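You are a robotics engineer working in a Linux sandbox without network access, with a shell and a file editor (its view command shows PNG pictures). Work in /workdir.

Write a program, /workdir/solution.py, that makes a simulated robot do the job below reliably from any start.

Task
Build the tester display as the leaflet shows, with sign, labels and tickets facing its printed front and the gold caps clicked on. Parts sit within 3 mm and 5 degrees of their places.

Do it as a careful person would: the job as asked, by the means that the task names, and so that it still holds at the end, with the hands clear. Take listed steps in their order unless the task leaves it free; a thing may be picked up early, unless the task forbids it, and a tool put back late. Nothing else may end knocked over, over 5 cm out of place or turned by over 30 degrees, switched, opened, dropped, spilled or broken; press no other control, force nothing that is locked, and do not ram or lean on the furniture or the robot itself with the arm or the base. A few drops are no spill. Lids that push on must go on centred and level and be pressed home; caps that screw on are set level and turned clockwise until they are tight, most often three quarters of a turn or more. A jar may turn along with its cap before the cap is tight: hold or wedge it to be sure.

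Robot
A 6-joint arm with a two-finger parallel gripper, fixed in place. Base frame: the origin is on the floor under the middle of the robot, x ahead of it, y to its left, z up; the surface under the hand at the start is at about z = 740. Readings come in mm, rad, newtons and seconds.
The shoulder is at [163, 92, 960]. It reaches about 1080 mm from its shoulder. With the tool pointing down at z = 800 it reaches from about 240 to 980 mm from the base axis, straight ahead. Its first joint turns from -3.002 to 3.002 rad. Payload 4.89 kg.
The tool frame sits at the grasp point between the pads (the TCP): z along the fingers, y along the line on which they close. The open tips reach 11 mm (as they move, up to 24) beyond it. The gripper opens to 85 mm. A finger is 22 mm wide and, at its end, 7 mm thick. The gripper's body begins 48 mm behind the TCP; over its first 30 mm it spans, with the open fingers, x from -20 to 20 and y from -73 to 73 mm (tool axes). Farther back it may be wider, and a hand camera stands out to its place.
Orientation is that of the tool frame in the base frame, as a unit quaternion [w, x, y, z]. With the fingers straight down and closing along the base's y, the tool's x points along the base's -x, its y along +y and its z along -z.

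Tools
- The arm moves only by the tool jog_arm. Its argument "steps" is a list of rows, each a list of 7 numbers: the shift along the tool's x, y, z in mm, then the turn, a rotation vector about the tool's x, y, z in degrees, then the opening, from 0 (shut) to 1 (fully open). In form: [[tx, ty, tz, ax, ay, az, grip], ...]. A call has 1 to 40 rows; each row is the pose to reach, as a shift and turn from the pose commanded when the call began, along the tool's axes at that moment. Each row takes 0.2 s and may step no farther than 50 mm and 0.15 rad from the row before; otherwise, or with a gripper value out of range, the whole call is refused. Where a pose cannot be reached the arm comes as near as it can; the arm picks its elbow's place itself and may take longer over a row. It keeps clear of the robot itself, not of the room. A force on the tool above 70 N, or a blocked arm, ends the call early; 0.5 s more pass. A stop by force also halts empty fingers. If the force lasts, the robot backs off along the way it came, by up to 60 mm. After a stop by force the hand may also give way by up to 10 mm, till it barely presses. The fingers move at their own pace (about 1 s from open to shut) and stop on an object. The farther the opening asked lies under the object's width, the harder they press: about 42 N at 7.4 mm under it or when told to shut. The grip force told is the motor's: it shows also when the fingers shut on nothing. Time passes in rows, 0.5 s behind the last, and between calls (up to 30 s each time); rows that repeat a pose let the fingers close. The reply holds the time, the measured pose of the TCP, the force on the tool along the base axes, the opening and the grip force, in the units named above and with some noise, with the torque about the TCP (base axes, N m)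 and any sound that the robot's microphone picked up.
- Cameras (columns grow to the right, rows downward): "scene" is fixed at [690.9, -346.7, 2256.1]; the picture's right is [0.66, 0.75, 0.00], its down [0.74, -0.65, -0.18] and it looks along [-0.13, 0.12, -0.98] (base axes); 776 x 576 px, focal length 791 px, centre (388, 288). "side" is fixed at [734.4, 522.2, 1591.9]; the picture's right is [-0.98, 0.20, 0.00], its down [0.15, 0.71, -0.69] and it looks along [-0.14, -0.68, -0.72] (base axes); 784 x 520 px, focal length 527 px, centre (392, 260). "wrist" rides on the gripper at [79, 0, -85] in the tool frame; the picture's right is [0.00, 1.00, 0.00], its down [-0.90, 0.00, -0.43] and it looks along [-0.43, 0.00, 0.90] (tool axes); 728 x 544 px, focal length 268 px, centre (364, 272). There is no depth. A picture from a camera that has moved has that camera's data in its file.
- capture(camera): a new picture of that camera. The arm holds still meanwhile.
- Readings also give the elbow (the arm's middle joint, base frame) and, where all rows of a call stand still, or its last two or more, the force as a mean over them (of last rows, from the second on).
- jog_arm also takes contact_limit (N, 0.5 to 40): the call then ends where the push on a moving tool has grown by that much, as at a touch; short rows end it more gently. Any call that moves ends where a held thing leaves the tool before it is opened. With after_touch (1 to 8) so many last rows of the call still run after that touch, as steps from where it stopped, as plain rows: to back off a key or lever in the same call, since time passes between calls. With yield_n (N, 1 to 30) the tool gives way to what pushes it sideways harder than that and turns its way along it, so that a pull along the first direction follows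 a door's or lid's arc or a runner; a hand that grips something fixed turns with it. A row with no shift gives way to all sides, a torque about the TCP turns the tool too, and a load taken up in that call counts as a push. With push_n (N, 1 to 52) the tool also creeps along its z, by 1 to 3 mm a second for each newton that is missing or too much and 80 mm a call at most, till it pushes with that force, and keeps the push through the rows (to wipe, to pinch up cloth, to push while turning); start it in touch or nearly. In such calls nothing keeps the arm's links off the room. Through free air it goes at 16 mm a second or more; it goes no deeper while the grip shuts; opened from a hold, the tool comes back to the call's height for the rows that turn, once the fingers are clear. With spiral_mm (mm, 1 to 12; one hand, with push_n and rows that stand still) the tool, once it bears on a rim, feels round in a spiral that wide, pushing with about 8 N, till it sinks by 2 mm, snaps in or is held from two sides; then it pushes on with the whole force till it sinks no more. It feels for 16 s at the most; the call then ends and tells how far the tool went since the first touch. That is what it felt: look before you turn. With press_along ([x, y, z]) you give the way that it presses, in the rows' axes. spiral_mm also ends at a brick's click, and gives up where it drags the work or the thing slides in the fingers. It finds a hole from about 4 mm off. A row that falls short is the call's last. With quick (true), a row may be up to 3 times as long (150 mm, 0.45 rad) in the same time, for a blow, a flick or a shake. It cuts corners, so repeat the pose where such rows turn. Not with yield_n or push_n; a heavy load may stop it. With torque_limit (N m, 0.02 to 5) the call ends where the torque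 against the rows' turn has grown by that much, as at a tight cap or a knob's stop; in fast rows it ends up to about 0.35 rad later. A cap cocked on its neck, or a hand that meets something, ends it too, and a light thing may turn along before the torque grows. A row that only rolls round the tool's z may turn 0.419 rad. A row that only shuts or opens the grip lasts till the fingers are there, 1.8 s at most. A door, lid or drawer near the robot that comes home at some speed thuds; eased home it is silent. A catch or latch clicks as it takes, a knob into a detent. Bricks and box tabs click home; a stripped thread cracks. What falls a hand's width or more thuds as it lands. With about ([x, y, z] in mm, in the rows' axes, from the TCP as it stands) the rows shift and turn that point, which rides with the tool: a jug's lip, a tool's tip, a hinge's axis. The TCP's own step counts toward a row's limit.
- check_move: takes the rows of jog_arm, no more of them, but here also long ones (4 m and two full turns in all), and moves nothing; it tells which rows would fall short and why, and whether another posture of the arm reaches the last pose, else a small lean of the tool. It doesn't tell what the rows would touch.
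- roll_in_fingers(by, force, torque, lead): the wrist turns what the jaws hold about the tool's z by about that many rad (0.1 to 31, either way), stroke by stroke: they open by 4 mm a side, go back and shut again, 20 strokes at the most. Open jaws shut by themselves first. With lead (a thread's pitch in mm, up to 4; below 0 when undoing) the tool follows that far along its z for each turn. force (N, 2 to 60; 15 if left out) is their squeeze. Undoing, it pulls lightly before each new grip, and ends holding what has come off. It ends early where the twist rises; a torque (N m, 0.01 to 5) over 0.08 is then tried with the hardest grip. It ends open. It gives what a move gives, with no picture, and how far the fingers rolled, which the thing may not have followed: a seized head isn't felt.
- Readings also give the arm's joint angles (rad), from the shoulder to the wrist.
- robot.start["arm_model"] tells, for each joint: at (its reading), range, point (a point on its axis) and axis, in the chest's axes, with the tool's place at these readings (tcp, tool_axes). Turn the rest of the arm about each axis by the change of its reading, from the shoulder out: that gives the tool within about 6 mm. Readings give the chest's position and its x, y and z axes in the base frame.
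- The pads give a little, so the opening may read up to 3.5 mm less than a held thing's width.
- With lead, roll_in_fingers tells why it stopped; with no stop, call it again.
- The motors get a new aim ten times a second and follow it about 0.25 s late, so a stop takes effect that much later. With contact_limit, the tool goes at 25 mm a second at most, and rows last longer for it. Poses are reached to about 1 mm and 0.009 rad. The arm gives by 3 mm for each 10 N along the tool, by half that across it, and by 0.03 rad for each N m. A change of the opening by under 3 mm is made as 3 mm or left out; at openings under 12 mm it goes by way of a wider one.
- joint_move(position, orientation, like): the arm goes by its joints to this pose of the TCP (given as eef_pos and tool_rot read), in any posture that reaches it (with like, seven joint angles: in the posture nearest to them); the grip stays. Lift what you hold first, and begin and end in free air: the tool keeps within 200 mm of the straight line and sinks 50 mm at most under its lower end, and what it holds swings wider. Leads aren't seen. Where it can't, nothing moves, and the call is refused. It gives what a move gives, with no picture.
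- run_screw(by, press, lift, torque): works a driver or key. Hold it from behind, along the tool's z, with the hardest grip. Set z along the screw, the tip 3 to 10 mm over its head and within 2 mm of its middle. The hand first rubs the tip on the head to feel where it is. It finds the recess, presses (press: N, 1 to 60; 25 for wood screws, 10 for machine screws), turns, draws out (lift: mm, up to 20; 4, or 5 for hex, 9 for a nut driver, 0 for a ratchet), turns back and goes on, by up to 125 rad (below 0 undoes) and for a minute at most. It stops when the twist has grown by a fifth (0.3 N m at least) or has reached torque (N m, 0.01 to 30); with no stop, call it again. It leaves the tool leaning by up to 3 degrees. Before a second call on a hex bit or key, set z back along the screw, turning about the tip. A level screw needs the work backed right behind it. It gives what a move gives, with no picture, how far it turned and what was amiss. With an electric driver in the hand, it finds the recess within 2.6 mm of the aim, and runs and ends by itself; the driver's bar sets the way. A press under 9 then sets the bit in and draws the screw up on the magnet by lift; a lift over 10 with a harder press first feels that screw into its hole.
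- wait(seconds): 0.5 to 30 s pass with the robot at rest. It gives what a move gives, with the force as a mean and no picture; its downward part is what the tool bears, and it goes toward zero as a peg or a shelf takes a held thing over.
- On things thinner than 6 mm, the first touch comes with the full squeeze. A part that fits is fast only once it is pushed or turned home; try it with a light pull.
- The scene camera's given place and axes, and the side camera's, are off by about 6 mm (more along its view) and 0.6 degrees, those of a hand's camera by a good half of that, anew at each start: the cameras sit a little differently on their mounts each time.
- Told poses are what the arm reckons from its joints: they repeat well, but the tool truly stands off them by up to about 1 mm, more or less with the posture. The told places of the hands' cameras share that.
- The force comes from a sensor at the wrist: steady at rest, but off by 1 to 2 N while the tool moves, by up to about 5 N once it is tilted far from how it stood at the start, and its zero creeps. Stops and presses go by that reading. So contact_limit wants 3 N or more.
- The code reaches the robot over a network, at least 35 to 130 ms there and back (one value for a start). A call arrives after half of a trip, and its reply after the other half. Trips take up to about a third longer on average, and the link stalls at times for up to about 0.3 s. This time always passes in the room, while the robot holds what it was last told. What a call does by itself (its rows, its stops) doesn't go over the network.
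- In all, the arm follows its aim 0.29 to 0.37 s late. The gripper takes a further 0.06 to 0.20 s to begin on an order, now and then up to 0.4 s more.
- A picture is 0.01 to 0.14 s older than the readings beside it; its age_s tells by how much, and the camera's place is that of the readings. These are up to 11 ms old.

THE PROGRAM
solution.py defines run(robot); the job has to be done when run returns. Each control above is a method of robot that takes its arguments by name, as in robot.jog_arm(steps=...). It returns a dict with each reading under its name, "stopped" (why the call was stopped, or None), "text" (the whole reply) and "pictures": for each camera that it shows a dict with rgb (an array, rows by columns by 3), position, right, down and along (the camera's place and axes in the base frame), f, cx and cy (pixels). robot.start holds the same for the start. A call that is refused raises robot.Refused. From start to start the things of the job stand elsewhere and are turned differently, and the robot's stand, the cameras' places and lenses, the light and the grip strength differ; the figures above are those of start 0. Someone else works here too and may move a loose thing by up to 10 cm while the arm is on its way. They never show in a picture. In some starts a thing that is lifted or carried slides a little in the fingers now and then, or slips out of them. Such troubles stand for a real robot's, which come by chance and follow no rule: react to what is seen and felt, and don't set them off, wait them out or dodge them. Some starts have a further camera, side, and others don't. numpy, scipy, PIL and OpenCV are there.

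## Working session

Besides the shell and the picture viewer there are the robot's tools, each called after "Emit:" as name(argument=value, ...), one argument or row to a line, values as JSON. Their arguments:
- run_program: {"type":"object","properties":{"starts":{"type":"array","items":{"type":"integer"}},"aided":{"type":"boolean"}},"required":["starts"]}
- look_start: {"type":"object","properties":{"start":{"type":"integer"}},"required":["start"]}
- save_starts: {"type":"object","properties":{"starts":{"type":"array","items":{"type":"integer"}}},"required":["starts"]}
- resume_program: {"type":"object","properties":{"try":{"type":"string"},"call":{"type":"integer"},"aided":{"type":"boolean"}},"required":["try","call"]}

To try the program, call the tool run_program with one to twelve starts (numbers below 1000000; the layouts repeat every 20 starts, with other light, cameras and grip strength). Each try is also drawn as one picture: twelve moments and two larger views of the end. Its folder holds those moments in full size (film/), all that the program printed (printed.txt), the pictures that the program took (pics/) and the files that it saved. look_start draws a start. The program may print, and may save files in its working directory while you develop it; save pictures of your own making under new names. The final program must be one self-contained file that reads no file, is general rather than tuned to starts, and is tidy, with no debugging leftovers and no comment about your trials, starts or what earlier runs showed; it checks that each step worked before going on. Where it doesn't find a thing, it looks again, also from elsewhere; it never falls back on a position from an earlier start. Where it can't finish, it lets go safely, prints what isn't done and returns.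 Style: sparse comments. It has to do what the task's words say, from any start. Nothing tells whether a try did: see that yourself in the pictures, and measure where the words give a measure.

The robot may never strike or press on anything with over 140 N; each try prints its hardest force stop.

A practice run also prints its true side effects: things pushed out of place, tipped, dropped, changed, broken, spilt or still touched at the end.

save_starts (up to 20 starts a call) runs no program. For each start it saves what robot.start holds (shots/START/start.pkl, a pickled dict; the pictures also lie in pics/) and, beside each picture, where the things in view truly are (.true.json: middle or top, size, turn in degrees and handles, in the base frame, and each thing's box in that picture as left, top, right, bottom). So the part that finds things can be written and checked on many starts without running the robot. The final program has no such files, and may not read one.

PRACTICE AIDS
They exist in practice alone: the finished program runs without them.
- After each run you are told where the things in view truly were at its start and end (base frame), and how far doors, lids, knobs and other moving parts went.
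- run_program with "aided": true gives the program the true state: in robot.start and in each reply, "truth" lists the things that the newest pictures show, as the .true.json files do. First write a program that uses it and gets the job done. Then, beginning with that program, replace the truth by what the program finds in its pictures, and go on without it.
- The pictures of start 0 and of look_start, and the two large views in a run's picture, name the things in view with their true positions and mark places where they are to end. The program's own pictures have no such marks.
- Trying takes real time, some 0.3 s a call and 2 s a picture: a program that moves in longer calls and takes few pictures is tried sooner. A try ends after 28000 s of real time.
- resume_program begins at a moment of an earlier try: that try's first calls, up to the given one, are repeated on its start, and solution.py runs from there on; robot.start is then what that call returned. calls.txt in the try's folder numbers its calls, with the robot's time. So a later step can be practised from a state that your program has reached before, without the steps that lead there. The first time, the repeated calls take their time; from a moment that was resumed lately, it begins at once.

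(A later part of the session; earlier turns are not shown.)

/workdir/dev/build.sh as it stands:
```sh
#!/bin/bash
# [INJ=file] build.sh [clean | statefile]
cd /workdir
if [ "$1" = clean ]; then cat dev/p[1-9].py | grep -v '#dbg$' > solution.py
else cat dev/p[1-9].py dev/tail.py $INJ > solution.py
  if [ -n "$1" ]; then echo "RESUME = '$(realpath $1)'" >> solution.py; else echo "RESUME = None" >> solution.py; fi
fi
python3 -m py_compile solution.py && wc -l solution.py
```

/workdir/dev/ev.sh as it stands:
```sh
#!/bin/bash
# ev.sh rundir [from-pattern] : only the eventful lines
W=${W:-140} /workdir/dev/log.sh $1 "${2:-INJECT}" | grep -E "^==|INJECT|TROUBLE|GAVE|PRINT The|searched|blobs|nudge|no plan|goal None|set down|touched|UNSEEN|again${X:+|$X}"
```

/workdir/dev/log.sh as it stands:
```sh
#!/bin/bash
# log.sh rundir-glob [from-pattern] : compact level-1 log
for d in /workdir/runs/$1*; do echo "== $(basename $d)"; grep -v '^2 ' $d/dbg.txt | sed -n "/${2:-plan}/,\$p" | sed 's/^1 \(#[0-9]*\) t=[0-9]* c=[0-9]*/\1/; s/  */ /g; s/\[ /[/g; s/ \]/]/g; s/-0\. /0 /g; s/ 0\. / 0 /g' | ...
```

Emit:
run_program(
  starts=[140,141,142,143,144,145,146,147,148,149,150,151],
  aided=true,
)

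```text
start 140: the program ran to its end; ended at 1660 s after 815 calls; force stops 0; side effects: none; picture: runs/032_start140/film.png
truly, at the start (base frame, mm): shelf support middle [786.0, 143.0, 796.0], turned -135.0 degrees; grooved post middle [853.0, 75.0, 862.0], turned -135.0 degrees; shelf support middle [744.0, 100.0, 796.0], turned -135.0 degrees; grooved post middle [811.0, 33.0, 862.0], turned -135.0 degrees; display shelf middle [491.0, -184.0, 758.0], turned -134.0 degrees; header sign middle [873.0, -78.0, 797.0], turned -135.0 degrees; pink tester middle [418.0, -522.0, 793.0], turned -127.0 degrees; teal tester middle [510.0, -430.0, 793.0], turned -147.0 degrees; orange tester middle [373.0, -568.0, 793.0], turned -120.0 degrees; purple tester middle [464.0, -476.0, 793.0], turned -141.0 degrees; green cream pot middle [299.0, -414.0, 767.0], turned 32.0 degrees; green name ticket middle [267.0, -327.0, 767.0], turned -135.0 degrees; blue cream pot middle [444.0, -594.0, 762.0], turned 81.0 degrees; blue name ticket middle [213.0, -380.0, 767.0], turned -135.0 degrees; brown cream pot middle [359.0, -474.0, 767.0], turned 76.0 degrees; brown name ticket middle [320.0, -274.0, 767.0], turned -135.0 degrees
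truly, at the end (base frame, mm): shelf support middle [716.0, -178.0, 800.0], turned -135.0 degrees; grooved post middle [744.0, -221.0, 866.0], turned -135.0 degrees; shelf support middle [549.0, -345.0, 800.0], turned -135.0 degrees; grooved post middle [591.0, -373.0, 866.0], turned 45.0 degrees; display shelf middle [632.0, -262.0, 832.0], turned -135.0 degrees; header sign middle [667.0, -297.0, 951.0], turned -135.0 degrees; pink tester middle [690.0, -204.0, 873.0], turned -135.0 degrees; teal tester middle [652.0, -243.0, 873.0], turned -135.0 degrees; orange tester middle [614.0, -282.0, 873.0], turned -134.0 degrees; purple tester middle [575.0, -320.0, 873.0], turned -135.0 degrees; green cream pot middle [657.0, -151.0, 785.0], turned -135.0 degrees; green name ticket middle [630.0, -124.0, 781.0], turned -134.0 degrees; blue cream pot middle [611.0, -196.0, 785.0], turned -135.0 degrees; blue name ticket middle [585.0, -169.0, 781.0], turned -134.0 degrees; brown cream pot middle [566.0, -241.0, 785.0], turned -135.0 degrees; brown name ticket middle [539.0, -214.0, 781.0], turned -134.0 degrees
The display is built.

start 141: the program ran to its end; ended at 2201 s after 1104 calls; force stops 0; side effects: tester pink on the floor; picture: runs/032_start141/film.png
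truly, at the start (base frame, mm): shelf support middle [822.0, 107.0, 796.0], turned -135.0 degrees; grooved post middle [889.0, 40.0, 862.0], turned -135.0 degrees; shelf support middle [779.0, 65.0, 796.0], turned -135.0 degrees; grooved post middle [846.0, -2.0, 862.0], turned -135.0 degrees; display shelf middle [532.0, -161.0, 758.0], turned -134.0 degrees; header sign middle [908.0, -113.0, 797.0], turned -135.0 degrees; pink tester middle [454.0, -557.0, 793.0], turned -127.0 degrees; teal tester middle [527.0, -466.0, 793.0], turned -61.0 degrees; orange tester middle [408.0, -603.0, 793.0], turned -120.0 degrees; purple tester middle [500.0, -511.0, 793.0], turned -141.0 degrees; green cream pot middle [389.0, -499.0, 767.0], turned -149.0 degrees; green name ticket middle [302.0, -363.0, 767.0], turned -135.0 degrees; blue cream pot middle [551.0, -555.0, 763.0], turned 62.0 degrees; blue name ticket middle [249.0, -416.0, 767.0], turned -135.0 degrees; brown cream pot middle [447.0, -420.0, 767.0], turned -64.0 degrees; brown name ticket middle [355.0, -310.0, 767.0], turned -135.0 degrees
truly, at the end (base frame, mm): shelf support middle [751.0, -213.0, 800.0], turned -135.0 degrees; grooved post middle [779.0, -257.0, 866.0], turned -135.0 degrees; shelf support middle [584.0, -380.0, 800.0], turned -135.0 degrees; grooved post middle [627.0, -408.0, 866.0], turned 45.0 degrees; display shelf middle [667.0, -297.0, 832.0], turned -135.0 degrees; header sign middle [703.0, -332.0, 951.0], turned -135.0 degrees; pink tester middle [293.0, -10.0, 15.0], turned -33.0 degrees; teal tester middle [687.0, -278.0, 873.0], turned -135.0 degrees; orange tester middle [648.0, -316.0, 873.0], turned -134.0 degrees; purple tester middle [611.0, -354.0, 873.0],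 turned -136.0 degrees; green cream pot middle [693.0, -185.0, 785.0], turned -135.0 degrees; green name ticket middle [665.0, -159.0, 781.0], turned -134.0 degrees; blue cream pot middle [646.0, -230.0, 785.0], turned -135.0 degrees; blue name ticket middle [620.0, -204.0, 781.0], turned -134.0 degrees; brown cream pot middle [601.0, -275.0, 785.0], turned -136.0 degrees; brown name ticket middle [575.0, -250.0, 781.0], turned -134.0 degrees
The display is built.

start 142: the program ran to its end; ended at 1300 s after 719 calls; force stops 0; side effects: none; picture: runs/032_start142/film.png
truly, at the start (base frame, mm): shelf support middle [786.0, 72.0, 796.0], turned -135.0 degrees; grooved post middle [853.0, 5.0, 862.0], turned -135.0 degrees; shelf support middle [744.0, 30.0, 796.0], turned -135.0 degrees; grooved post middle [811.0, -38.0, 862.0], turned -135.0 degrees; display shelf middle [455.0, -230.0, 758.0], turned 31.0 degrees; header sign middle [873.0, -149.0, 797.0], turned -135.0 degrees; pink tester middle [428.0, -610.0, 793.0], turned -83.0 degrees; teal tester middle [519.0, -518.0, 793.0], turned -37.0 degrees; orange tester middle [373.0, -639.0, 793.0], turned -120.0 degrees; purple tester middle [464.0, -547.0, 793.0], turned -141.0 degrees; green cream pot middle [327.0, -550.0, 767.0], turned -128.0 degrees; green name ticket middle [266.0, -398.0, 767.0], turned -135.0 degrees; blue cream pot middle [436.0, -441.0, 767.0], turned -131.0 degrees; blue name ticket middle [213.0, -451.0, 767.0], turned -135.0 degrees; brown cream pot middle [284.0, -478.0, 767.0], turned 180.0 degrees; brown name ticket middle [320.0, -345.0, 767.0], turned -135.0 degrees
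truly, at the end (base frame, mm): shelf support middle [715.0, -249.0, 800.0], turned -135.0 degrees; grooved post middle [743.0, -292.0, 866.0], turned -136.0 degrees; shelf support middle [548.0, -416.0, 800.0], turned -135.0 degrees; grooved post middle [591.0, -444.0, 866.0], turned 45.0 degrees; display shelf middle [632.0, -333.0, 832.0], turned 45.0 degrees; header sign middle [667.0, -368.0, 951.0], turned -135.0 degrees; pink tester middle [689.0, -276.0, 873.0], turned -134.0 degrees; teal tester middle [651.0, -315.0, 873.0], turned -136.0 degrees; orange tester middle [612.0, -352.0, 873.0], turned -135.0 degrees; purple tester middle [575.0, -389.0, 873.0], turned -136.0 degrees; green cream pot middle [656.0, -221.0, 785.0], turned -135.0 degrees; green name ticket middle [630.0, -194.0, 781.0], turned -134.0 degrees; blue cream pot middle [611.0, -266.0, 785.0], turned -135.0 degrees; blue name ticket middle [584.0, -240.0, 781.0], turned -134.0 degrees; brown cream pot middle [565.0, -311.0, 785.0], turned -135.0 degrees; brown name ticket middle [539.0, -285.0, 781.0], turned -134.0 degrees
The display is built.

start 143: the program ran to its end; ended at 3454 s after 1543 calls; force stops 0; side effects: tester orange on the floor; picture: runs/032_start143/film.png
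truly, at the start (base frame, mm): shelf support middle [786.0, 72.0, 796.0], turned -135.0 degrees; grooved post middle [853.0, 5.0, 862.0], turned -135.0 degrees; shelf support middle [744.0, 30.0, 796.0], turned -135.0 degrees; grooved post middle [811.0, -37.0, 862.0], turned -135.0 degrees; display shelf middle [518.0, -218.0, 758.0], turned -137.0 degrees; header sign middle [873.0, -149.0, 797.0], turned -135.0 degrees; pink tester middle [419.0, -593.0, 793.0], turned -127.0 degrees; teal tester middle [522.0, -515.0, 793.0], turned 70.0 degrees; orange tester middle [373.0, -639.0, 793.0], turned -120.0 degrees; purple tester middle [465.0, -547.0, 793.0], turned -141.0 degrees; green cream pot middle [327.0, -550.0, 767.0], turned -128.0 degrees; green name ticket middle [267.0, -398.0, 767.0], turned -135.0 degrees; blue cream pot middle [370.0, -366.0, 767.0], turned 128.0 degrees; blue name ticket middle [214.0, -451.0, 767.0], turned -135.0 degrees; brown cream pot middle [408.0, -513.0, 767.0], turned 145.0 degrees; brown name ticket middle [320.0, -345.0, 767.0], turned -135.0 degrees
truly, at the end (base frame, mm): shelf support middle [716.0, -249.0, 800.0], turned -135.0 degrees; grooved post middle [744.0, -292.0, 866.0], turned -135.0 degrees; shelf support middle [549.0, -415.0, 800.0], turned -135.0 degrees; grooved post middle [592.0, -444.0, 866.0], turned 45.0 degrees; display shelf middle [632.0, -332.0, 832.0], turned -135.0 degrees; header sign middle [667.0, -368.0, 951.0], turned -135.0 degrees; pink tester middle [690.0, -276.0, 873.0], turned -134.0 degrees; teal tester middle [651.0, -314.0, 873.0], turned -136.0 degrees; orange tester middle [742.0, 153.0, 15.0], turned 15.0 degrees; purple tester middle [574.0, -390.0, 873.0], turned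 -135.0 degrees; green cream pot middle [657.0, -221.0, 785.0], turned -136.0 degrees; green name ticket middle [266.0, -399.0, 767.0], turned 45.0 degrees; blue cream pot middle [612.0, -266.0, 785.0], turned -135.0 degrees; blue name ticket middle [214.0, -451.0, 767.0], turned -135.0 degrees; brown cream pot middle [566.0, -311.0, 785.0], turned -135.0 degrees; brown name ticket middle [320.0, -345.0, 767.0], turned -135.0 degrees
Not done: the green ticket is not in its place; the blue ticket is not in its place; the brown ticket is not in its place.
  stopped = self.jog(poses[:count])
  File "solution.py", line 1104, in jog
    self.read(self.robot.jog_arm(steps=rows, **options))
              ~~~~~~~~~~~~~~~~~~^^^^^^^^^^^^^^^^^^^^^^^
  File "solution.py", line 2496, in call
    raise RuntimeError("too many calls")
RuntimeError: too many calls

start 144: the program ran to its end; ended at 2429 s after 1103 calls; force stops 0; side effects: none; picture: runs/032_start144/film.png
truly, at the start (base frame, mm): shelf support middle [892.0, -34.0, 796.0], turned -135.0 degrees; grooved post middle [960.0, -101.0, 862.0], turned -135.0 degrees; shelf support middle [850.0, -76.0, 796.0], turned -135.0 degrees; grooved post middle [917.0, -144.0, 862.0], turned -135.0 degrees; display shelf middle [622.0, -285.0, 758.0], turned -129.0 degrees; header sign middle [979.0, -255.0, 797.0], turned -135.0 degrees; pink tester middle [525.0, -699.0, 793.0], turned -127.0 degrees; teal tester middle [600.0, -607.0, 793.0], turned -101.0 degrees; orange tester middle [479.0, -745.0, 793.0], turned -120.0 degrees; purple tester middle [571.0, -653.0, 793.0], turned -141.0 degrees; green cream pot middle [433.0, -656.0, 767.0], turned -128.0 degrees; green name ticket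 middle [373.0, -504.0, 767.0], turned -135.0 degrees; blue cream pot middle [665.0, -651.0, 763.0], turned -78.0 degrees; blue name ticket middle [320.0, -557.0, 767.0], turned -135.0 degrees; brown cream pot middle [489.0, -600.0, 767.0], turned -129.0 degrees; brown name ticket middle [426.0, -451.0, 767.0], turned -135.0 degrees
truly, at the end (base frame, mm): shelf support middle [822.0, -355.0, 800.0], turned -135.0 degrees; grooved post middle [698.0, -550.0, 866.0], turned 45.0 degrees; shelf support middle [654.0, -522.0, 800.0], turned -135.0 degrees; grooved post middle [849.0, -398.0, 866.0], turned -135.0 degrees; display shelf middle [738.0, -439.0, 832.0], turned -135.0 degrees; header sign middle [773.0, -474.0, 951.0], turned -135.0 degrees; pink tester middle [795.0, -381.0, 873.0], turned -135.0 degrees; teal tester middle [758.0, -420.0, 873.0], turned -137.0 degrees; orange tester middle [720.0, -458.0, 873.0], turned -137.0 degrees; purple tester middle [723.0, -531.0, 819.0], turned -126.0 degrees; green cream pot middle [762.0, -327.0, 785.0], turned -135.0 degrees; green name ticket middle [736.0, -301.0, 781.0], turned -134.0 degrees; blue cream pot middle [717.0, -372.0, 785.0], turned -136.0 degrees; blue name ticket middle [690.0, -346.0, 781.0], turned -134.0 degrees; brown cream pot middle [671.0, -418.0, 785.0], turned -135.0 degrees; brown name ticket middle [646.0, -391.0, 781.0], turned -134.0 degrees
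The display is built.

start 145: the program ran to its end; ended at 1627 s after 888 calls; force stops 0; side effects: none; picture: runs/032_start145/film.png
truly, at the start (base frame, mm): shelf support middle [822.0, -34.0, 796.0], turned -135.0 degrees; grooved post middle [889.0, -101.0, 862.0], turned -135.0 degrees; shelf support middle [779.0, -76.0, 796.0], turned -135.0 degrees; grooved post middle [846.0, -144.0, 862.0], turned -135.0 degrees; display shelf middle [532.0, -303.0, 758.0], turned -133.0 degrees; header sign middle [908.0, -255.0, 797.0], turned -135.0 degrees; pink tester middle [454.0, -699.0, 793.0], turned -127.0 degrees; teal tester middle [558.0, -617.0, 793.0], turned -64.0 degrees; orange tester middle [408.0, -745.0, 793.0], turned -120.0 degrees; purple tester middle [500.0, -653.0, 793.0], turned -141.0 degrees; green cream pot middle [362.0, -656.0, 767.0], turned -128.0 degrees; green name ticket middle [302.0, -504.0, 767.0], turned -135.0 degrees; blue cream pot middle [434.0, -501.0, 767.0], turned -141.0 degrees; blue name ticket middle [249.0, -557.0, 767.0], turned -135.0 degrees; brown cream pot middle [429.0, -623.0, 767.0], turned -85.0 degrees; brown name ticket middle [355.0, -451.0, 767.0], turned -135.0 degrees
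truly, at the end (base frame, mm): shelf support middle [751.0, -355.0, 800.0], turned 45.0 degrees; grooved post middle [627.0, -550.0, 866.0], turned 45.0 degrees; shelf support middle [584.0, -522.0, 800.0], turned -135.0 degrees; grooved post middle [779.0, -398.0, 866.0], turned -135.0 degrees; display shelf middle [668.0, -439.0, 832.0], turned -135.0 degrees; header sign middle [703.0, -474.0, 951.0], turned -135.0 degrees; pink tester middle [726.0, -383.0, 873.0], turned -136.0 degrees; teal tester middle [688.0, -421.0, 873.0], turned -137.0 degrees; orange tester middle [649.0, -458.0, 873.0], turned -136.0 degrees; purple tester middle [611.0, -497.0, 873.0], turned -135.0 degrees; green cream pot middle [691.0, -326.0, 785.0], turned -135.0 degrees; green name ticket middle [666.0, -300.0, 781.0], turned -134.0 degrees; blue cream pot middle [646.0, -372.0, 785.0], turned -135.0 degrees; blue name ticket middle [620.0, -346.0, 781.0], turned -134.0 degrees; brown cream pot middle [601.0, -417.0, 785.0], turned -135.0 degrees; brown name ticket middle [575.0, -391.0, 781.0], turned -134.0 degrees
The display is built.

start 146: the program ran to its end; ended at 1391 s after 717 calls; force stops 0; side effects: none; picture: runs/032_start146/film.png
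truly, at the start (base frame, mm): shelf support middle [963.0, 107.0, 796.0], turned -135.0 degrees; grooved post middle [1030.0, 40.0, 862.0], turned -135.0 degrees; shelf support middle [921.0, 65.0, 796.0], turned -135.0 degrees; grooved post middle [988.0, -2.0, 862.0], turned -135.0 degrees; display shelf middle [673.0, -161.0, 758.0], turned -133.0 degrees; header sign middle [1050.0, -113.0, 797.0], turned -135.0 degrees; pink tester middle [595.0, -557.0, 793.0], turned -127.0 degrees; teal tester middle [710.0, -467.0, 793.0], turned 153.0 degrees; orange tester middle [549.0, -603.0, 793.0], turned -120.0 degrees; purple tester middle [641.0, -511.0, 793.0], turned -141.0 degrees; green cream pot middle [517.0, -535.0, 767.0], turned 131.0 degrees; green name ticket middle [443.0, -363.0, 767.0], turned -135.0 degrees; blue cream pot middle [590.0, -349.0, 767.0], turned 9.0 degrees; blue name ticket middle [390.0, -416.0, 767.0], turned -135.0 degrees; brown cream pot middle [498.0, -438.0, 767.0], turned 47.0 degrees; brown name ticket middle [496.0, -310.0, 767.0], turned -135.0 degrees
truly, at the end (base frame, mm): shelf support middle [893.0, -214.0, 800.0], turned -135.0 degrees; grooved post middle [769.0, -409.0, 866.0], turned 45.0 degrees; shelf support middle [725.0, -380.0, 800.0], turned -135.0 degrees; grooved post middle [920.0, -256.0, 866.0], turned -135.0 degrees; display shelf middle [809.0, -297.0, 832.0], turned -135.0 degrees; header sign middle [844.0, -333.0, 951.0], turned -135.0 degrees; pink tester middle [867.0, -240.0, 873.0], turned -133.0 degrees; teal tester middle [828.0, -278.0, 873.0], turned -136.0 degrees; orange tester middle [790.0, -317.0, 873.0], turned -135.0 degrees; purple tester middle [752.0, -355.0, 873.0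], turned -136.0 degrees; green cream pot middle [833.0, -185.0, 785.0], turned -135.0 degrees; green name ticket middle [807.0, -159.0, 781.0], turned -134.0 degrees; blue cream pot middle [787.0, -230.0, 785.0], turned -136.0 degrees; blue name ticket middle [761.0, -204.0, 781.0], turned -134.0 degrees; brown cream pot middle [742.0, -276.0, 785.0], turned -135.0 degrees; brown name ticket middle [717.0, -249.0, 781.0], turned -134.0 degrees
The display is built.

start 147: the program ran to its end; ended at 1440 s after 798 calls; force stops 0; side effects: none; picture: runs/032_start147/film.png
truly, at the start (base frame, mm): shelf support middle [822.0, 107.0, 796.0], turned -135.0 degrees; grooved post middle [889.0, 40.0, 862.0], turned -135.0 degrees; shelf support middle [779.0, 65.0, 796.0], turned -135.0 degrees; grooved post middle [846.0, -2.0, 862.0], turned -135.0 degrees; display shelf middle [467.0, -172.0, 758.0], turned -129.0 degrees; header sign middle [908.0, -113.0, 797.0], turned -135.0 degrees; pink tester middle [454.0, -557.0, 793.0], turned -127.0 degrees; teal tester middle [525.0, -468.0, 793.0], turned 140.0 degrees; orange tester middle [408.0, -603.0, 793.0], turned -120.0 degrees; purple tester middle [500.0, -511.0, 793.0], turned -141.0 degrees; green cream pot middle [399.0, -501.0, 767.0], turned 81.0 degrees; green name ticket middle [302.0, -363.0, 767.0], turned -135.0 degrees; blue cream pot middle [486.0, -426.0, 767.0], turned -67.0 degrees; blue name ticket middle [249.0, -416.0, 767.0], turned -135.0 degrees; brown cream pot middle [339.0, -422.0, 767.0], turned -93.0 degrees; brown name ticket middle [355.0, -310.0, 767.0], turned -135.0 degrees
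truly, at the end (base frame, mm): shelf support middle [751.0, -214.0, 800.0], turned -135.0 degrees; grooved post middle [627.0, -408.0, 866.0], turned 45.0 degrees; shelf support middle [585.0, -380.0, 800.0], turned -135.0 degrees; grooved post middle [779.0, -256.0, 866.0], turned -135.0 degrees; display shelf middle [668.0, -297.0, 832.0], turned -135.0 degrees; header sign middle [703.0, -331.0, 951.0], turned -135.0 degrees; pink tester middle [725.0, -240.0, 873.0], turned -135.0 degrees; teal tester middle [687.0, -279.0, 873.0], turned -135.0 degrees; orange tester middle [649.0, -317.0, 873.0], turned -136.0 degrees; purple tester middle [612.0, -355.0, 873.0], turned -135.0 degrees; green cream pot middle [692.0, -185.0, 785.0], turned -136.0 degrees; green name ticket middle [666.0, -159.0, 781.0], turned -134.0 degrees; blue cream pot middle [647.0, -230.0, 785.0], turned -135.0 degrees; blue name ticket middle [620.0, -205.0, 781.0], turned -134.0 degrees; brown cream pot middle [601.0, -275.0, 785.0], turned -136.0 degrees; brown name ticket middle [575.0, -249.0, 781.0], turned -134.0 degrees
The display is built.

start 148: the program ran to its end; ended at 2178 s after 1061 calls; force stops 0; side effects: none; picture: runs/032_start148/film.png
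truly, at the start (base frame, mm): shelf support middle [963.0, 107.0, 796.0], turned -135.0 degrees; grooved post middle [1030.0, 40.0, 862.0], turned -135.0 degrees; shelf support middle [921.0, 65.0, 796.0], turned -135.0 degrees; grooved post middle [988.0, -2.0, 862.0], turned -135.0 degrees; display shelf middle [661.0, -190.0, 758.0], turned -144.0 degrees; header sign middle [1050.0, -113.0, 797.0], turned -135.0 degrees; pink tester middle [595.0, -557.0, 793.0], turned -127.0 degrees; teal tester middle [687.0, -465.0, 793.0], turned -147.0 degrees; orange tester middle [534.0, -602.0, 793.0], turned -153.0 degrees; purple tester middle [641.0, -511.0, 793.0], turned -141.0 degrees; green cream pot middle [470.0, -424.0, 767.0], turned -124.0 degrees; green name ticket middle [443.0, -363.0, 767.0], turned -135.0 degrees; blue cream pot middle [410.0, -478.0, 767.0], turned -104.0 degrees; blue name ticket middle [390.0, -416.0, 767.0], turned -135.0 degrees; brown cream pot middle [579.0, -421.0, 767.0], turned -33.0 degrees; brown name ticket middle [496.0, -310.0, 767.0], turned -135.0 degrees
truly, at the end (base frame, mm): shelf support middle [726.0, -380.0, 800.0], turned -135.0 degrees; grooved post middle [769.0, -408.0, 866.0], turned 45.0 degrees; shelf support middle [892.0, -213.0, 800.0], turned -135.0 degrees; grooved post middle [920.0, -256.0, 866.0], turned -135.0 degrees; display shelf middle [809.0, -297.0, 832.0], turned -135.0 degrees; header sign middle [844.0, -332.0, 951.0], turned -135.0 degrees; pink tester middle [867.0, -239.0, 873.0], turned -133.0 degrees; teal tester middle [829.0, -278.0, 873.0], turned -137.0 degrees; orange tester middle [791.0, -316.0, 873.0], turned -135.0 degrees; purple tester middle [753.0, -355.0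, 873.0], turned -136.0 degrees; green cream pot middle [834.0, -185.0, 785.0], turned -136.0 degrees; green name ticket middle [807.0, -159.0, 781.0], turned -134.0 degrees; blue cream pot middle [788.0, -230.0, 785.0], turned -135.0 degrees; blue name ticket middle [762.0, -204.0, 781.0], turned -134.0 degrees; brown cream pot middle [743.0, -275.0, 785.0], turned -136.0 degrees; brown name ticket middle [716.0, -250.0, 781.0], turned -134.0 degrees
The display is built.

start 149: the program ran to its end; ended at 2836 s after 1409 calls; force stops 0; side effects: tester purple on the floor; picture: runs/032_start149/film.png
truly, at the start (base frame, mm): shelf support middle [963.0, 107.0, 796.0], turned -135.0 degrees; grooved post middle [1030.0, 40.0, 862.0], turned -135.0 degrees; shelf support middle [921.0, 65.0, 796.0], turned -135.0 degrees; grooved post middle [988.0, -2.0, 862.0], turned -135.0 degrees; display shelf middle [706.0, -152.0, 758.0], turned 53.0 degrees; header sign middle [1050.0, -113.0, 797.0], turned -135.0 degrees; pink tester middle [579.0, -547.0, 793.0], turned 122.0 degrees; teal tester middle [687.0, -465.0, 793.0], turned -147.0 degrees; orange tester middle [549.0, -603.0, 793.0], turned -120.0 degrees; purple tester middle [641.0, -511.0, 793.0], turned -141.0 degrees; green cream pot middle [471.0, -420.0, 767.0], turned 153.0 degrees; green name ticket middle [443.0, -363.0, 767.0], turned -135.0 degrees; blue cream pot middle [600.0, -368.0, 767.0], turned -45.0 degrees; blue name ticket middle [390.0, -416.0, 767.0], turned -135.0 degrees; brown cream pot middle [582.0, -446.0, 767.0], turned 178.0 degrees; brown name ticket middle [496.0, -310.0, 767.0], turned -135.0 degrees
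truly, at the end (base frame, mm): shelf support middle [893.0, -214.0, 800.0], turned -135.0 degrees; grooved post middle [768.0, -409.0, 866.0], turned 45.0 degrees; shelf support middle [726.0, -381.0, 800.0], turned 45.0 degrees; grooved post middle [920.0, -256.0, 866.0], turned -135.0 degrees; display shelf middle [809.0, -297.0, 832.0], turned 45.0 degrees; header sign middle [845.0, -333.0, 951.0], turned -135.0 degrees; pink tester middle [867.0, -240.0, 873.0], turned -135.0 degrees; teal tester middle [828.0, -279.0, 873.0], turned -135.0 degrees; orange tester middle [790.0, -318.0, 873.0], turned -134.0 degrees; purple tester middle [507.0, 38.0, 15.0], turned 27.0 degrees; green cream pot middle [833.0, -184.0, 785.0], turned -135.0 degrees; green name ticket middle [806.0, -160.0, 781.0], turned -134.0 degrees; blue cream pot middle [788.0, -231.0, 785.0], turned -135.0 degrees; blue name ticket middle [762.0, -204.0, 781.0], turned -134.0 degrees; brown cream pot middle [742.0, -275.0, 785.0], turned -135.0 degrees; brown name ticket middle [716.0, -250.0, 781.0], turned -134.0 degrees
The display is built.

start 150: the program ran to its end; ended at 1521 s after 806 calls; force stops 0; side effects: none; picture: runs/032_start150/film.png
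truly, at the start (base frame, mm): shelf support middle [857.0, 72.0, 796.0], turned -135.0 degrees; grooved post middle [924.0, 5.0, 862.0], turned -135.0 degrees; shelf support middle [815.0, 30.0, 796.0], turned -135.0 degrees; grooved post middle [882.0, -37.0, 862.0], turned -135.0 degrees; display shelf middle [567.0, -197.0, 758.0], turned -133.0 degrees; header sign middle [943.0, -149.0, 797.0], turned -135.0 degrees; pink tester middle [489.0, -593.0, 793.0], turned -127.0 degrees; teal tester middle [581.0, -501.0, 793.0], turned -147.0 degrees; orange tester middle [450.0, -634.0, 793.0], turned 47.0 degrees; purple tester middle [530.0, -555.0, 793.0], turned -105.0 degrees; green cream pot middle [397.0, -550.0, 767.0], turned -128.0 degrees; green name ticket middle [337.0, -398.0, 767.0], turned -135.0 degrees; blue cream pot middle [430.0, -366.0, 767.0], turned 20.0 degrees; blue name ticket middle [284.0, -451.0, 767.0], turned -135.0 degrees; brown cream pot middle [373.0, -466.0, 767.0], turned -139.0 degrees; brown name ticket middle [390.0, -345.0, 767.0], turned -135.0 degrees
truly, at the end (base frame, mm): shelf support middle [787.0, -249.0, 800.0], turned -135.0 degrees; grooved post middle [814.0, -292.0, 866.0], turned -135.0 degrees; shelf support middle [619.0, -415.0, 800.0], turned -135.0 degrees; grooved post middle [662.0, -444.0, 866.0], turned 45.0 degrees; display shelf middle [703.0, -332.0, 832.0], turned -135.0 degrees; header sign middle [738.0, -368.0, 951.0], turned -135.0 degrees; pink tester middle [761.0, -276.0, 873.0], turned -135.0 degrees; teal tester middle [723.0, -313.0, 873.0], turned -136.0 degrees; orange tester middle [685.0, -351.0, 873.0], turned -134.0 degrees; purple tester middle [646.0, -389.0, 873.0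], turned -135.0 degrees; green cream pot middle [726.0, -220.0, 785.0], turned -136.0 degrees; green name ticket middle [701.0, -195.0, 781.0], turned -134.0 degrees; blue cream pot middle [681.0, -266.0, 785.0], turned -135.0 degrees; blue name ticket middle [656.0, -239.0, 781.0], turned -134.0 degrees; brown cream pot middle [636.0, -311.0, 785.0], turned -135.0 degrees; brown name ticket middle [610.0, -285.0, 781.0], turned -134.0 degrees
The display is built.

start 151: the program ran to its end; ended at 2437 s after 1161 calls; force stops 0; side effects: none; picture: runs/032_start151/film.png
truly, at the start (base frame, mm): shelf support middle [786.0, 72.0, 796.0], turned -135.0 degrees; grooved post middle [853.0, 5.0, 862.0], turned -135.0 degrees; shelf support middle [744.0, 30.0, 796.0], turned -135.0 degrees; grooved post middle [811.0, -37.0, 862.0], turned -135.0 degrees; display shelf middle [520.0, -173.0, 758.0], turned 47.0 degrees; header sign middle [873.0, -149.0, 797.0], turned -135.0 degrees; pink tester middle [419.0, -593.0, 793.0], turned -127.0 degrees; teal tester middle [511.0, -501.0, 793.0], turned -147.0 degrees; orange tester middle [373.0, -639.0, 793.0], turned -120.0 degrees; purple tester middle [478.0, -542.0, 793.0], turned 120.0 degrees; green cream pot middle [354.0, -572.0, 767.0], turned -10.0 degrees; green name ticket middle [267.0, -398.0, 767.0], turned -135.0 degrees; blue cream pot middle [436.0, -441.0, 767.0], turned -131.0 degrees; blue name ticket middle [214.0, -451.0, 767.0], turned -135.0 degrees; brown cream pot middle [264.0, -476.0, 767.0], turned 35.0 degrees; brown name ticket middle [320.0, -345.0, 767.0], turned -135.0 degrees
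truly, at the end (base frame, mm): shelf support middle [715.0, -249.0, 800.0], turned -135.0 degrees; grooved post middle [744.0, -291.0, 866.0], turned -135.0 degrees; shelf support middle [548.0, -416.0, 800.0], turned -135.0 degrees; grooved post middle [591.0, -444.0, 866.0], turned 45.0 degrees; display shelf middle [632.0, -333.0, 832.0], turned 45.0 degrees; header sign middle [667.0, -368.0, 951.0], turned -135.0 degrees; pink tester middle [689.0, -277.0, 873.0], turned -135.0 degrees; teal tester middle [652.0, -314.0, 873.0], turned -135.0 degrees; orange tester middle [612.0, -352.0, 873.0], turned -134.0 degrees; purple tester middle [575.0, -391.0, 873.0], turned -136.0 degrees; green cream pot middle [656.0, -221.0, 785.0], turned -136.0 degrees; green name ticket middle [630.0, -194.0, 781.0], turned -134.0 degrees; blue cream pot middle [611.0, -266.0, 785.0], turned -135.0 degrees; blue name ticket middle [585.0, -240.0, 781.0], turned -134.0 degrees; brown cream pot middle [566.0, -311.0, 785.0], turned -135.0 degrees; brown name ticket middle [320.0, -344.0, 771.0], turned 45.0 degrees
The display is built.
```

```bash
cd /workdir; ls dev; ls -d */ | head -50; wc -l dev/p?.py
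```

```text
__pycache__
ba.py
blob_t.py
blur2.py
blur_t.py
build.sh
cases.py
clean_v1.py
crop.py
cup2.py
cup_t.py
descents.py
dims.py
drop_t.py
ed.py
ends.py
ev.sh
ev_t.py
exp.sh
final_views.py
find_t.py
grips.py
h.py
hold2_e.py
hold2_t.py
hold_t.py
inject1.py
inject2.py
inject3.py
inject4.py
inject5.py
labels.py
leaf2.py
leaf_t.py
lean_t.py
lids.py
lids2.py
lids3.py
lids4.py
lids5.py
light_t.py
lint.py
log.sh
m2.py
m3.py
m4.py
m5.py
margins.py
marks_t.py
marks_t2.py
measure.py
mont.py
np_t.py
old
old2
old3
old4
old5
old6
old7
old8
p1.py
p2.py
p3.py
p4.py
p5.py
p6.py
plans.py
rng.sh
search_t.py
self_t.py
sets.json
show.py
slides.py
surv_t.py
t.py
t1.py
t1006.py
t2.py
t283.py
t3.py
t4.py
t5.py
t6.py
t7.py
tail.py
tilts.py
x0.pkl
x1.py
x2.py
x3.py
x4.py
__pycache__/
dev/
pics/
runs/
shots/
start0/
   243 dev/p1.py
   234 dev/p2.py
   515 dev/p3.py
   180 dev/p4.py
   441 dev/p5.py
   796 dev/p6.py
  2409 total
```

```bash
cd /workdir; dev/build.sh clean; python3 dev/lint.py | head; dev/ev.sh 032_start151 "#" | cut -c1-190 | tail -70
```

```text
2360 solution.py
unused def run
long []
#369 INJECTED pink tester [329.41 117.03 111.53 -119.97 123.75 10.8]
#369 TROUBLE a move stopped (injected drop)
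#386 blobs [[1.32 [-83. 41. 85.]]]
#396 searched pink tester [-84.04 37.4 69.71] 0.00 0.86
#477 INJECTED purple tester [249.07 124.99 111.63 -21.16 168.98 1.8]
#477 TROUBLE a move stopped (injected drop)
#494 blobs [[1.24 [118. 15. 42.]]]
#502 searched purple tester [117.87 12.98 41.05] 90.00 0.85
#503 plan purple tester width 30 slants 37.50 52.50 yaw -30.00 goal None [100. -100. 0 0 0 -30.] 15.22
#516 set down 0.32
#526 searched purple tester [99.95 -99.51 43.37] 0.00 0.84
#633 INJECTED steel cup [284.5 -45.66 81.63 -122.05 121.56 10.72]
#633 TROUBLE a move stopped (injected drop)
#650 blobs [[0.85 [223. -3. 23.]] [0.79 [-10. 34. 21.]] [0.73 [-22. 61. 60.]] [0.44 [-4. 25. 32.]]]
#667 searched steel cup [223.78 -6.11 20.46] 90.54 0.70
#668 plan steel cup width 41.80 slants 46.40 45.00 yaw -10.00 goal None [220. -20. 0 0 0 -0.] 13.38
#675 touched -1.37 True 0.33 [-0.40 1.30 1.90]
#683 set down -0.29
#693 searched steel cup [219.8 -20.27 22.24] 0.00 0.80
#703 TROUBLE a move stopped (stopped in row 6: the held thing left the tool; the commanded pose is now the measured one)
#720 blobs [[0.99 [17. 50. 51.]] [0.48 [-4. 25. 32.]] [0.43 [-273. 132. 22.]] [0.40 [-6. 88. 101.]]]
#739 searched steel cup [93.01 23.61 46.27] 22.69 0.69
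#740 plan steel cup width 41.80 slants 19.06 10.00 yaw -20.00 goal None [100. -100. 0 0 0 150.] 10.38
#752 set down -0.17
#762 searched steel cup [100.95 -98.75 22.03] 0.00 0.81
#793 TROUBLE a move stopped (stopped in row 6: the held thing left the tool; the commanded pose is now the measured one)
#810 blobs [[0.25 [-366. 197. -3.]]]
#818 searched green ticket [299.58 -126.31 17.82] 177.92 0.44
#881 INJECTED brown ticket [224.57 -125.71 76.43 127.3 -127.2 0.17]
#881 TROUBLE a move stopped (injected drop)
#898 blobs [[1.17 [53. -46. 9.]]]
#906 searched brown ticket [54.36 -43.1 1.4] 89.68 0.94
#907 no plan brown ticket 1
#907 plan brown ticket width 40 slants 0.00 0.00 yaw 90.00 goal None [74. -100. 2. 69. -69. -69.] 47.34
#907 no plan brown ticket 1
#907 plan brown ticket width 40 slants 60.00 30.00 yaw 180.06 goal None [225. -126. 4. 0 0 -0.] 16.75
#915 touched -0.28 True 1.89 [1.80 0.00 2.20]
#923 set down -1.51
#934 searched brown ticket [61.53 -99.88 1.04] 90.08 0.92
#935 no plan brown ticket 1
#935 plan brown ticket width 40 slants 60.00 30.00 yaw 180.06 goal None [225. -126. 4. 0 0 -0.] 16.94
#940 touched 0.09 True 0.94 [3.30 0.50 0.90]
#1015 TROUBLE a move stopped (stopped in row 3: the held thing left the tool; the commanded pose is now the measured one)
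#1033 blobs [[0.92 [224. -125. 24.]] [0.01 [40. 85. 98.]]]
#1041 searched brown ticket [223.76 -125.74 20.8] 168.42 0.66
#1042 no plan brown ticket 1
#1042 no plan brown ticket 182
#1044 nudge [223.76 -125.74 35.3] [-21.19 45.29 -0.] True 0.00
#1055 searched brown ticket [223.96 -125.68 20.58] 168.23 0.82
#1056 no plan brown ticket 1
#1056 no plan brown ticket 182
#1057 TROUBLE the hand can't get at the brown ticket
#1073 again brown ticket 0.70
#1074 no plan brown ticket 1
#1074 no plan brown ticket 182
#1075 TROUBLE the hand can't get at the brown ticket
#1092 no plan brown ticket 1
#1092 no plan brown ticket 182
#1093 TROUBLE the hand can't get at the brown ticket
#1110 no plan brown ticket 1
#1110 no plan brown ticket 182
#1111 TROUBLE the hand can't get at the brown ticket
#1128 no plan brown ticket 1
#1128 no plan brown ticket 182
#1129 TROUBLE the hand can't get at the brown ticket
#1146 no plan brown ticket 1
#1146 no plan brown ticket 182
#1147 TROUBLE the hand can't get at the brown ticket
#1147 GAVE UP the brown ticket can't be put in its place
#1161 PRINT The display is built.
```

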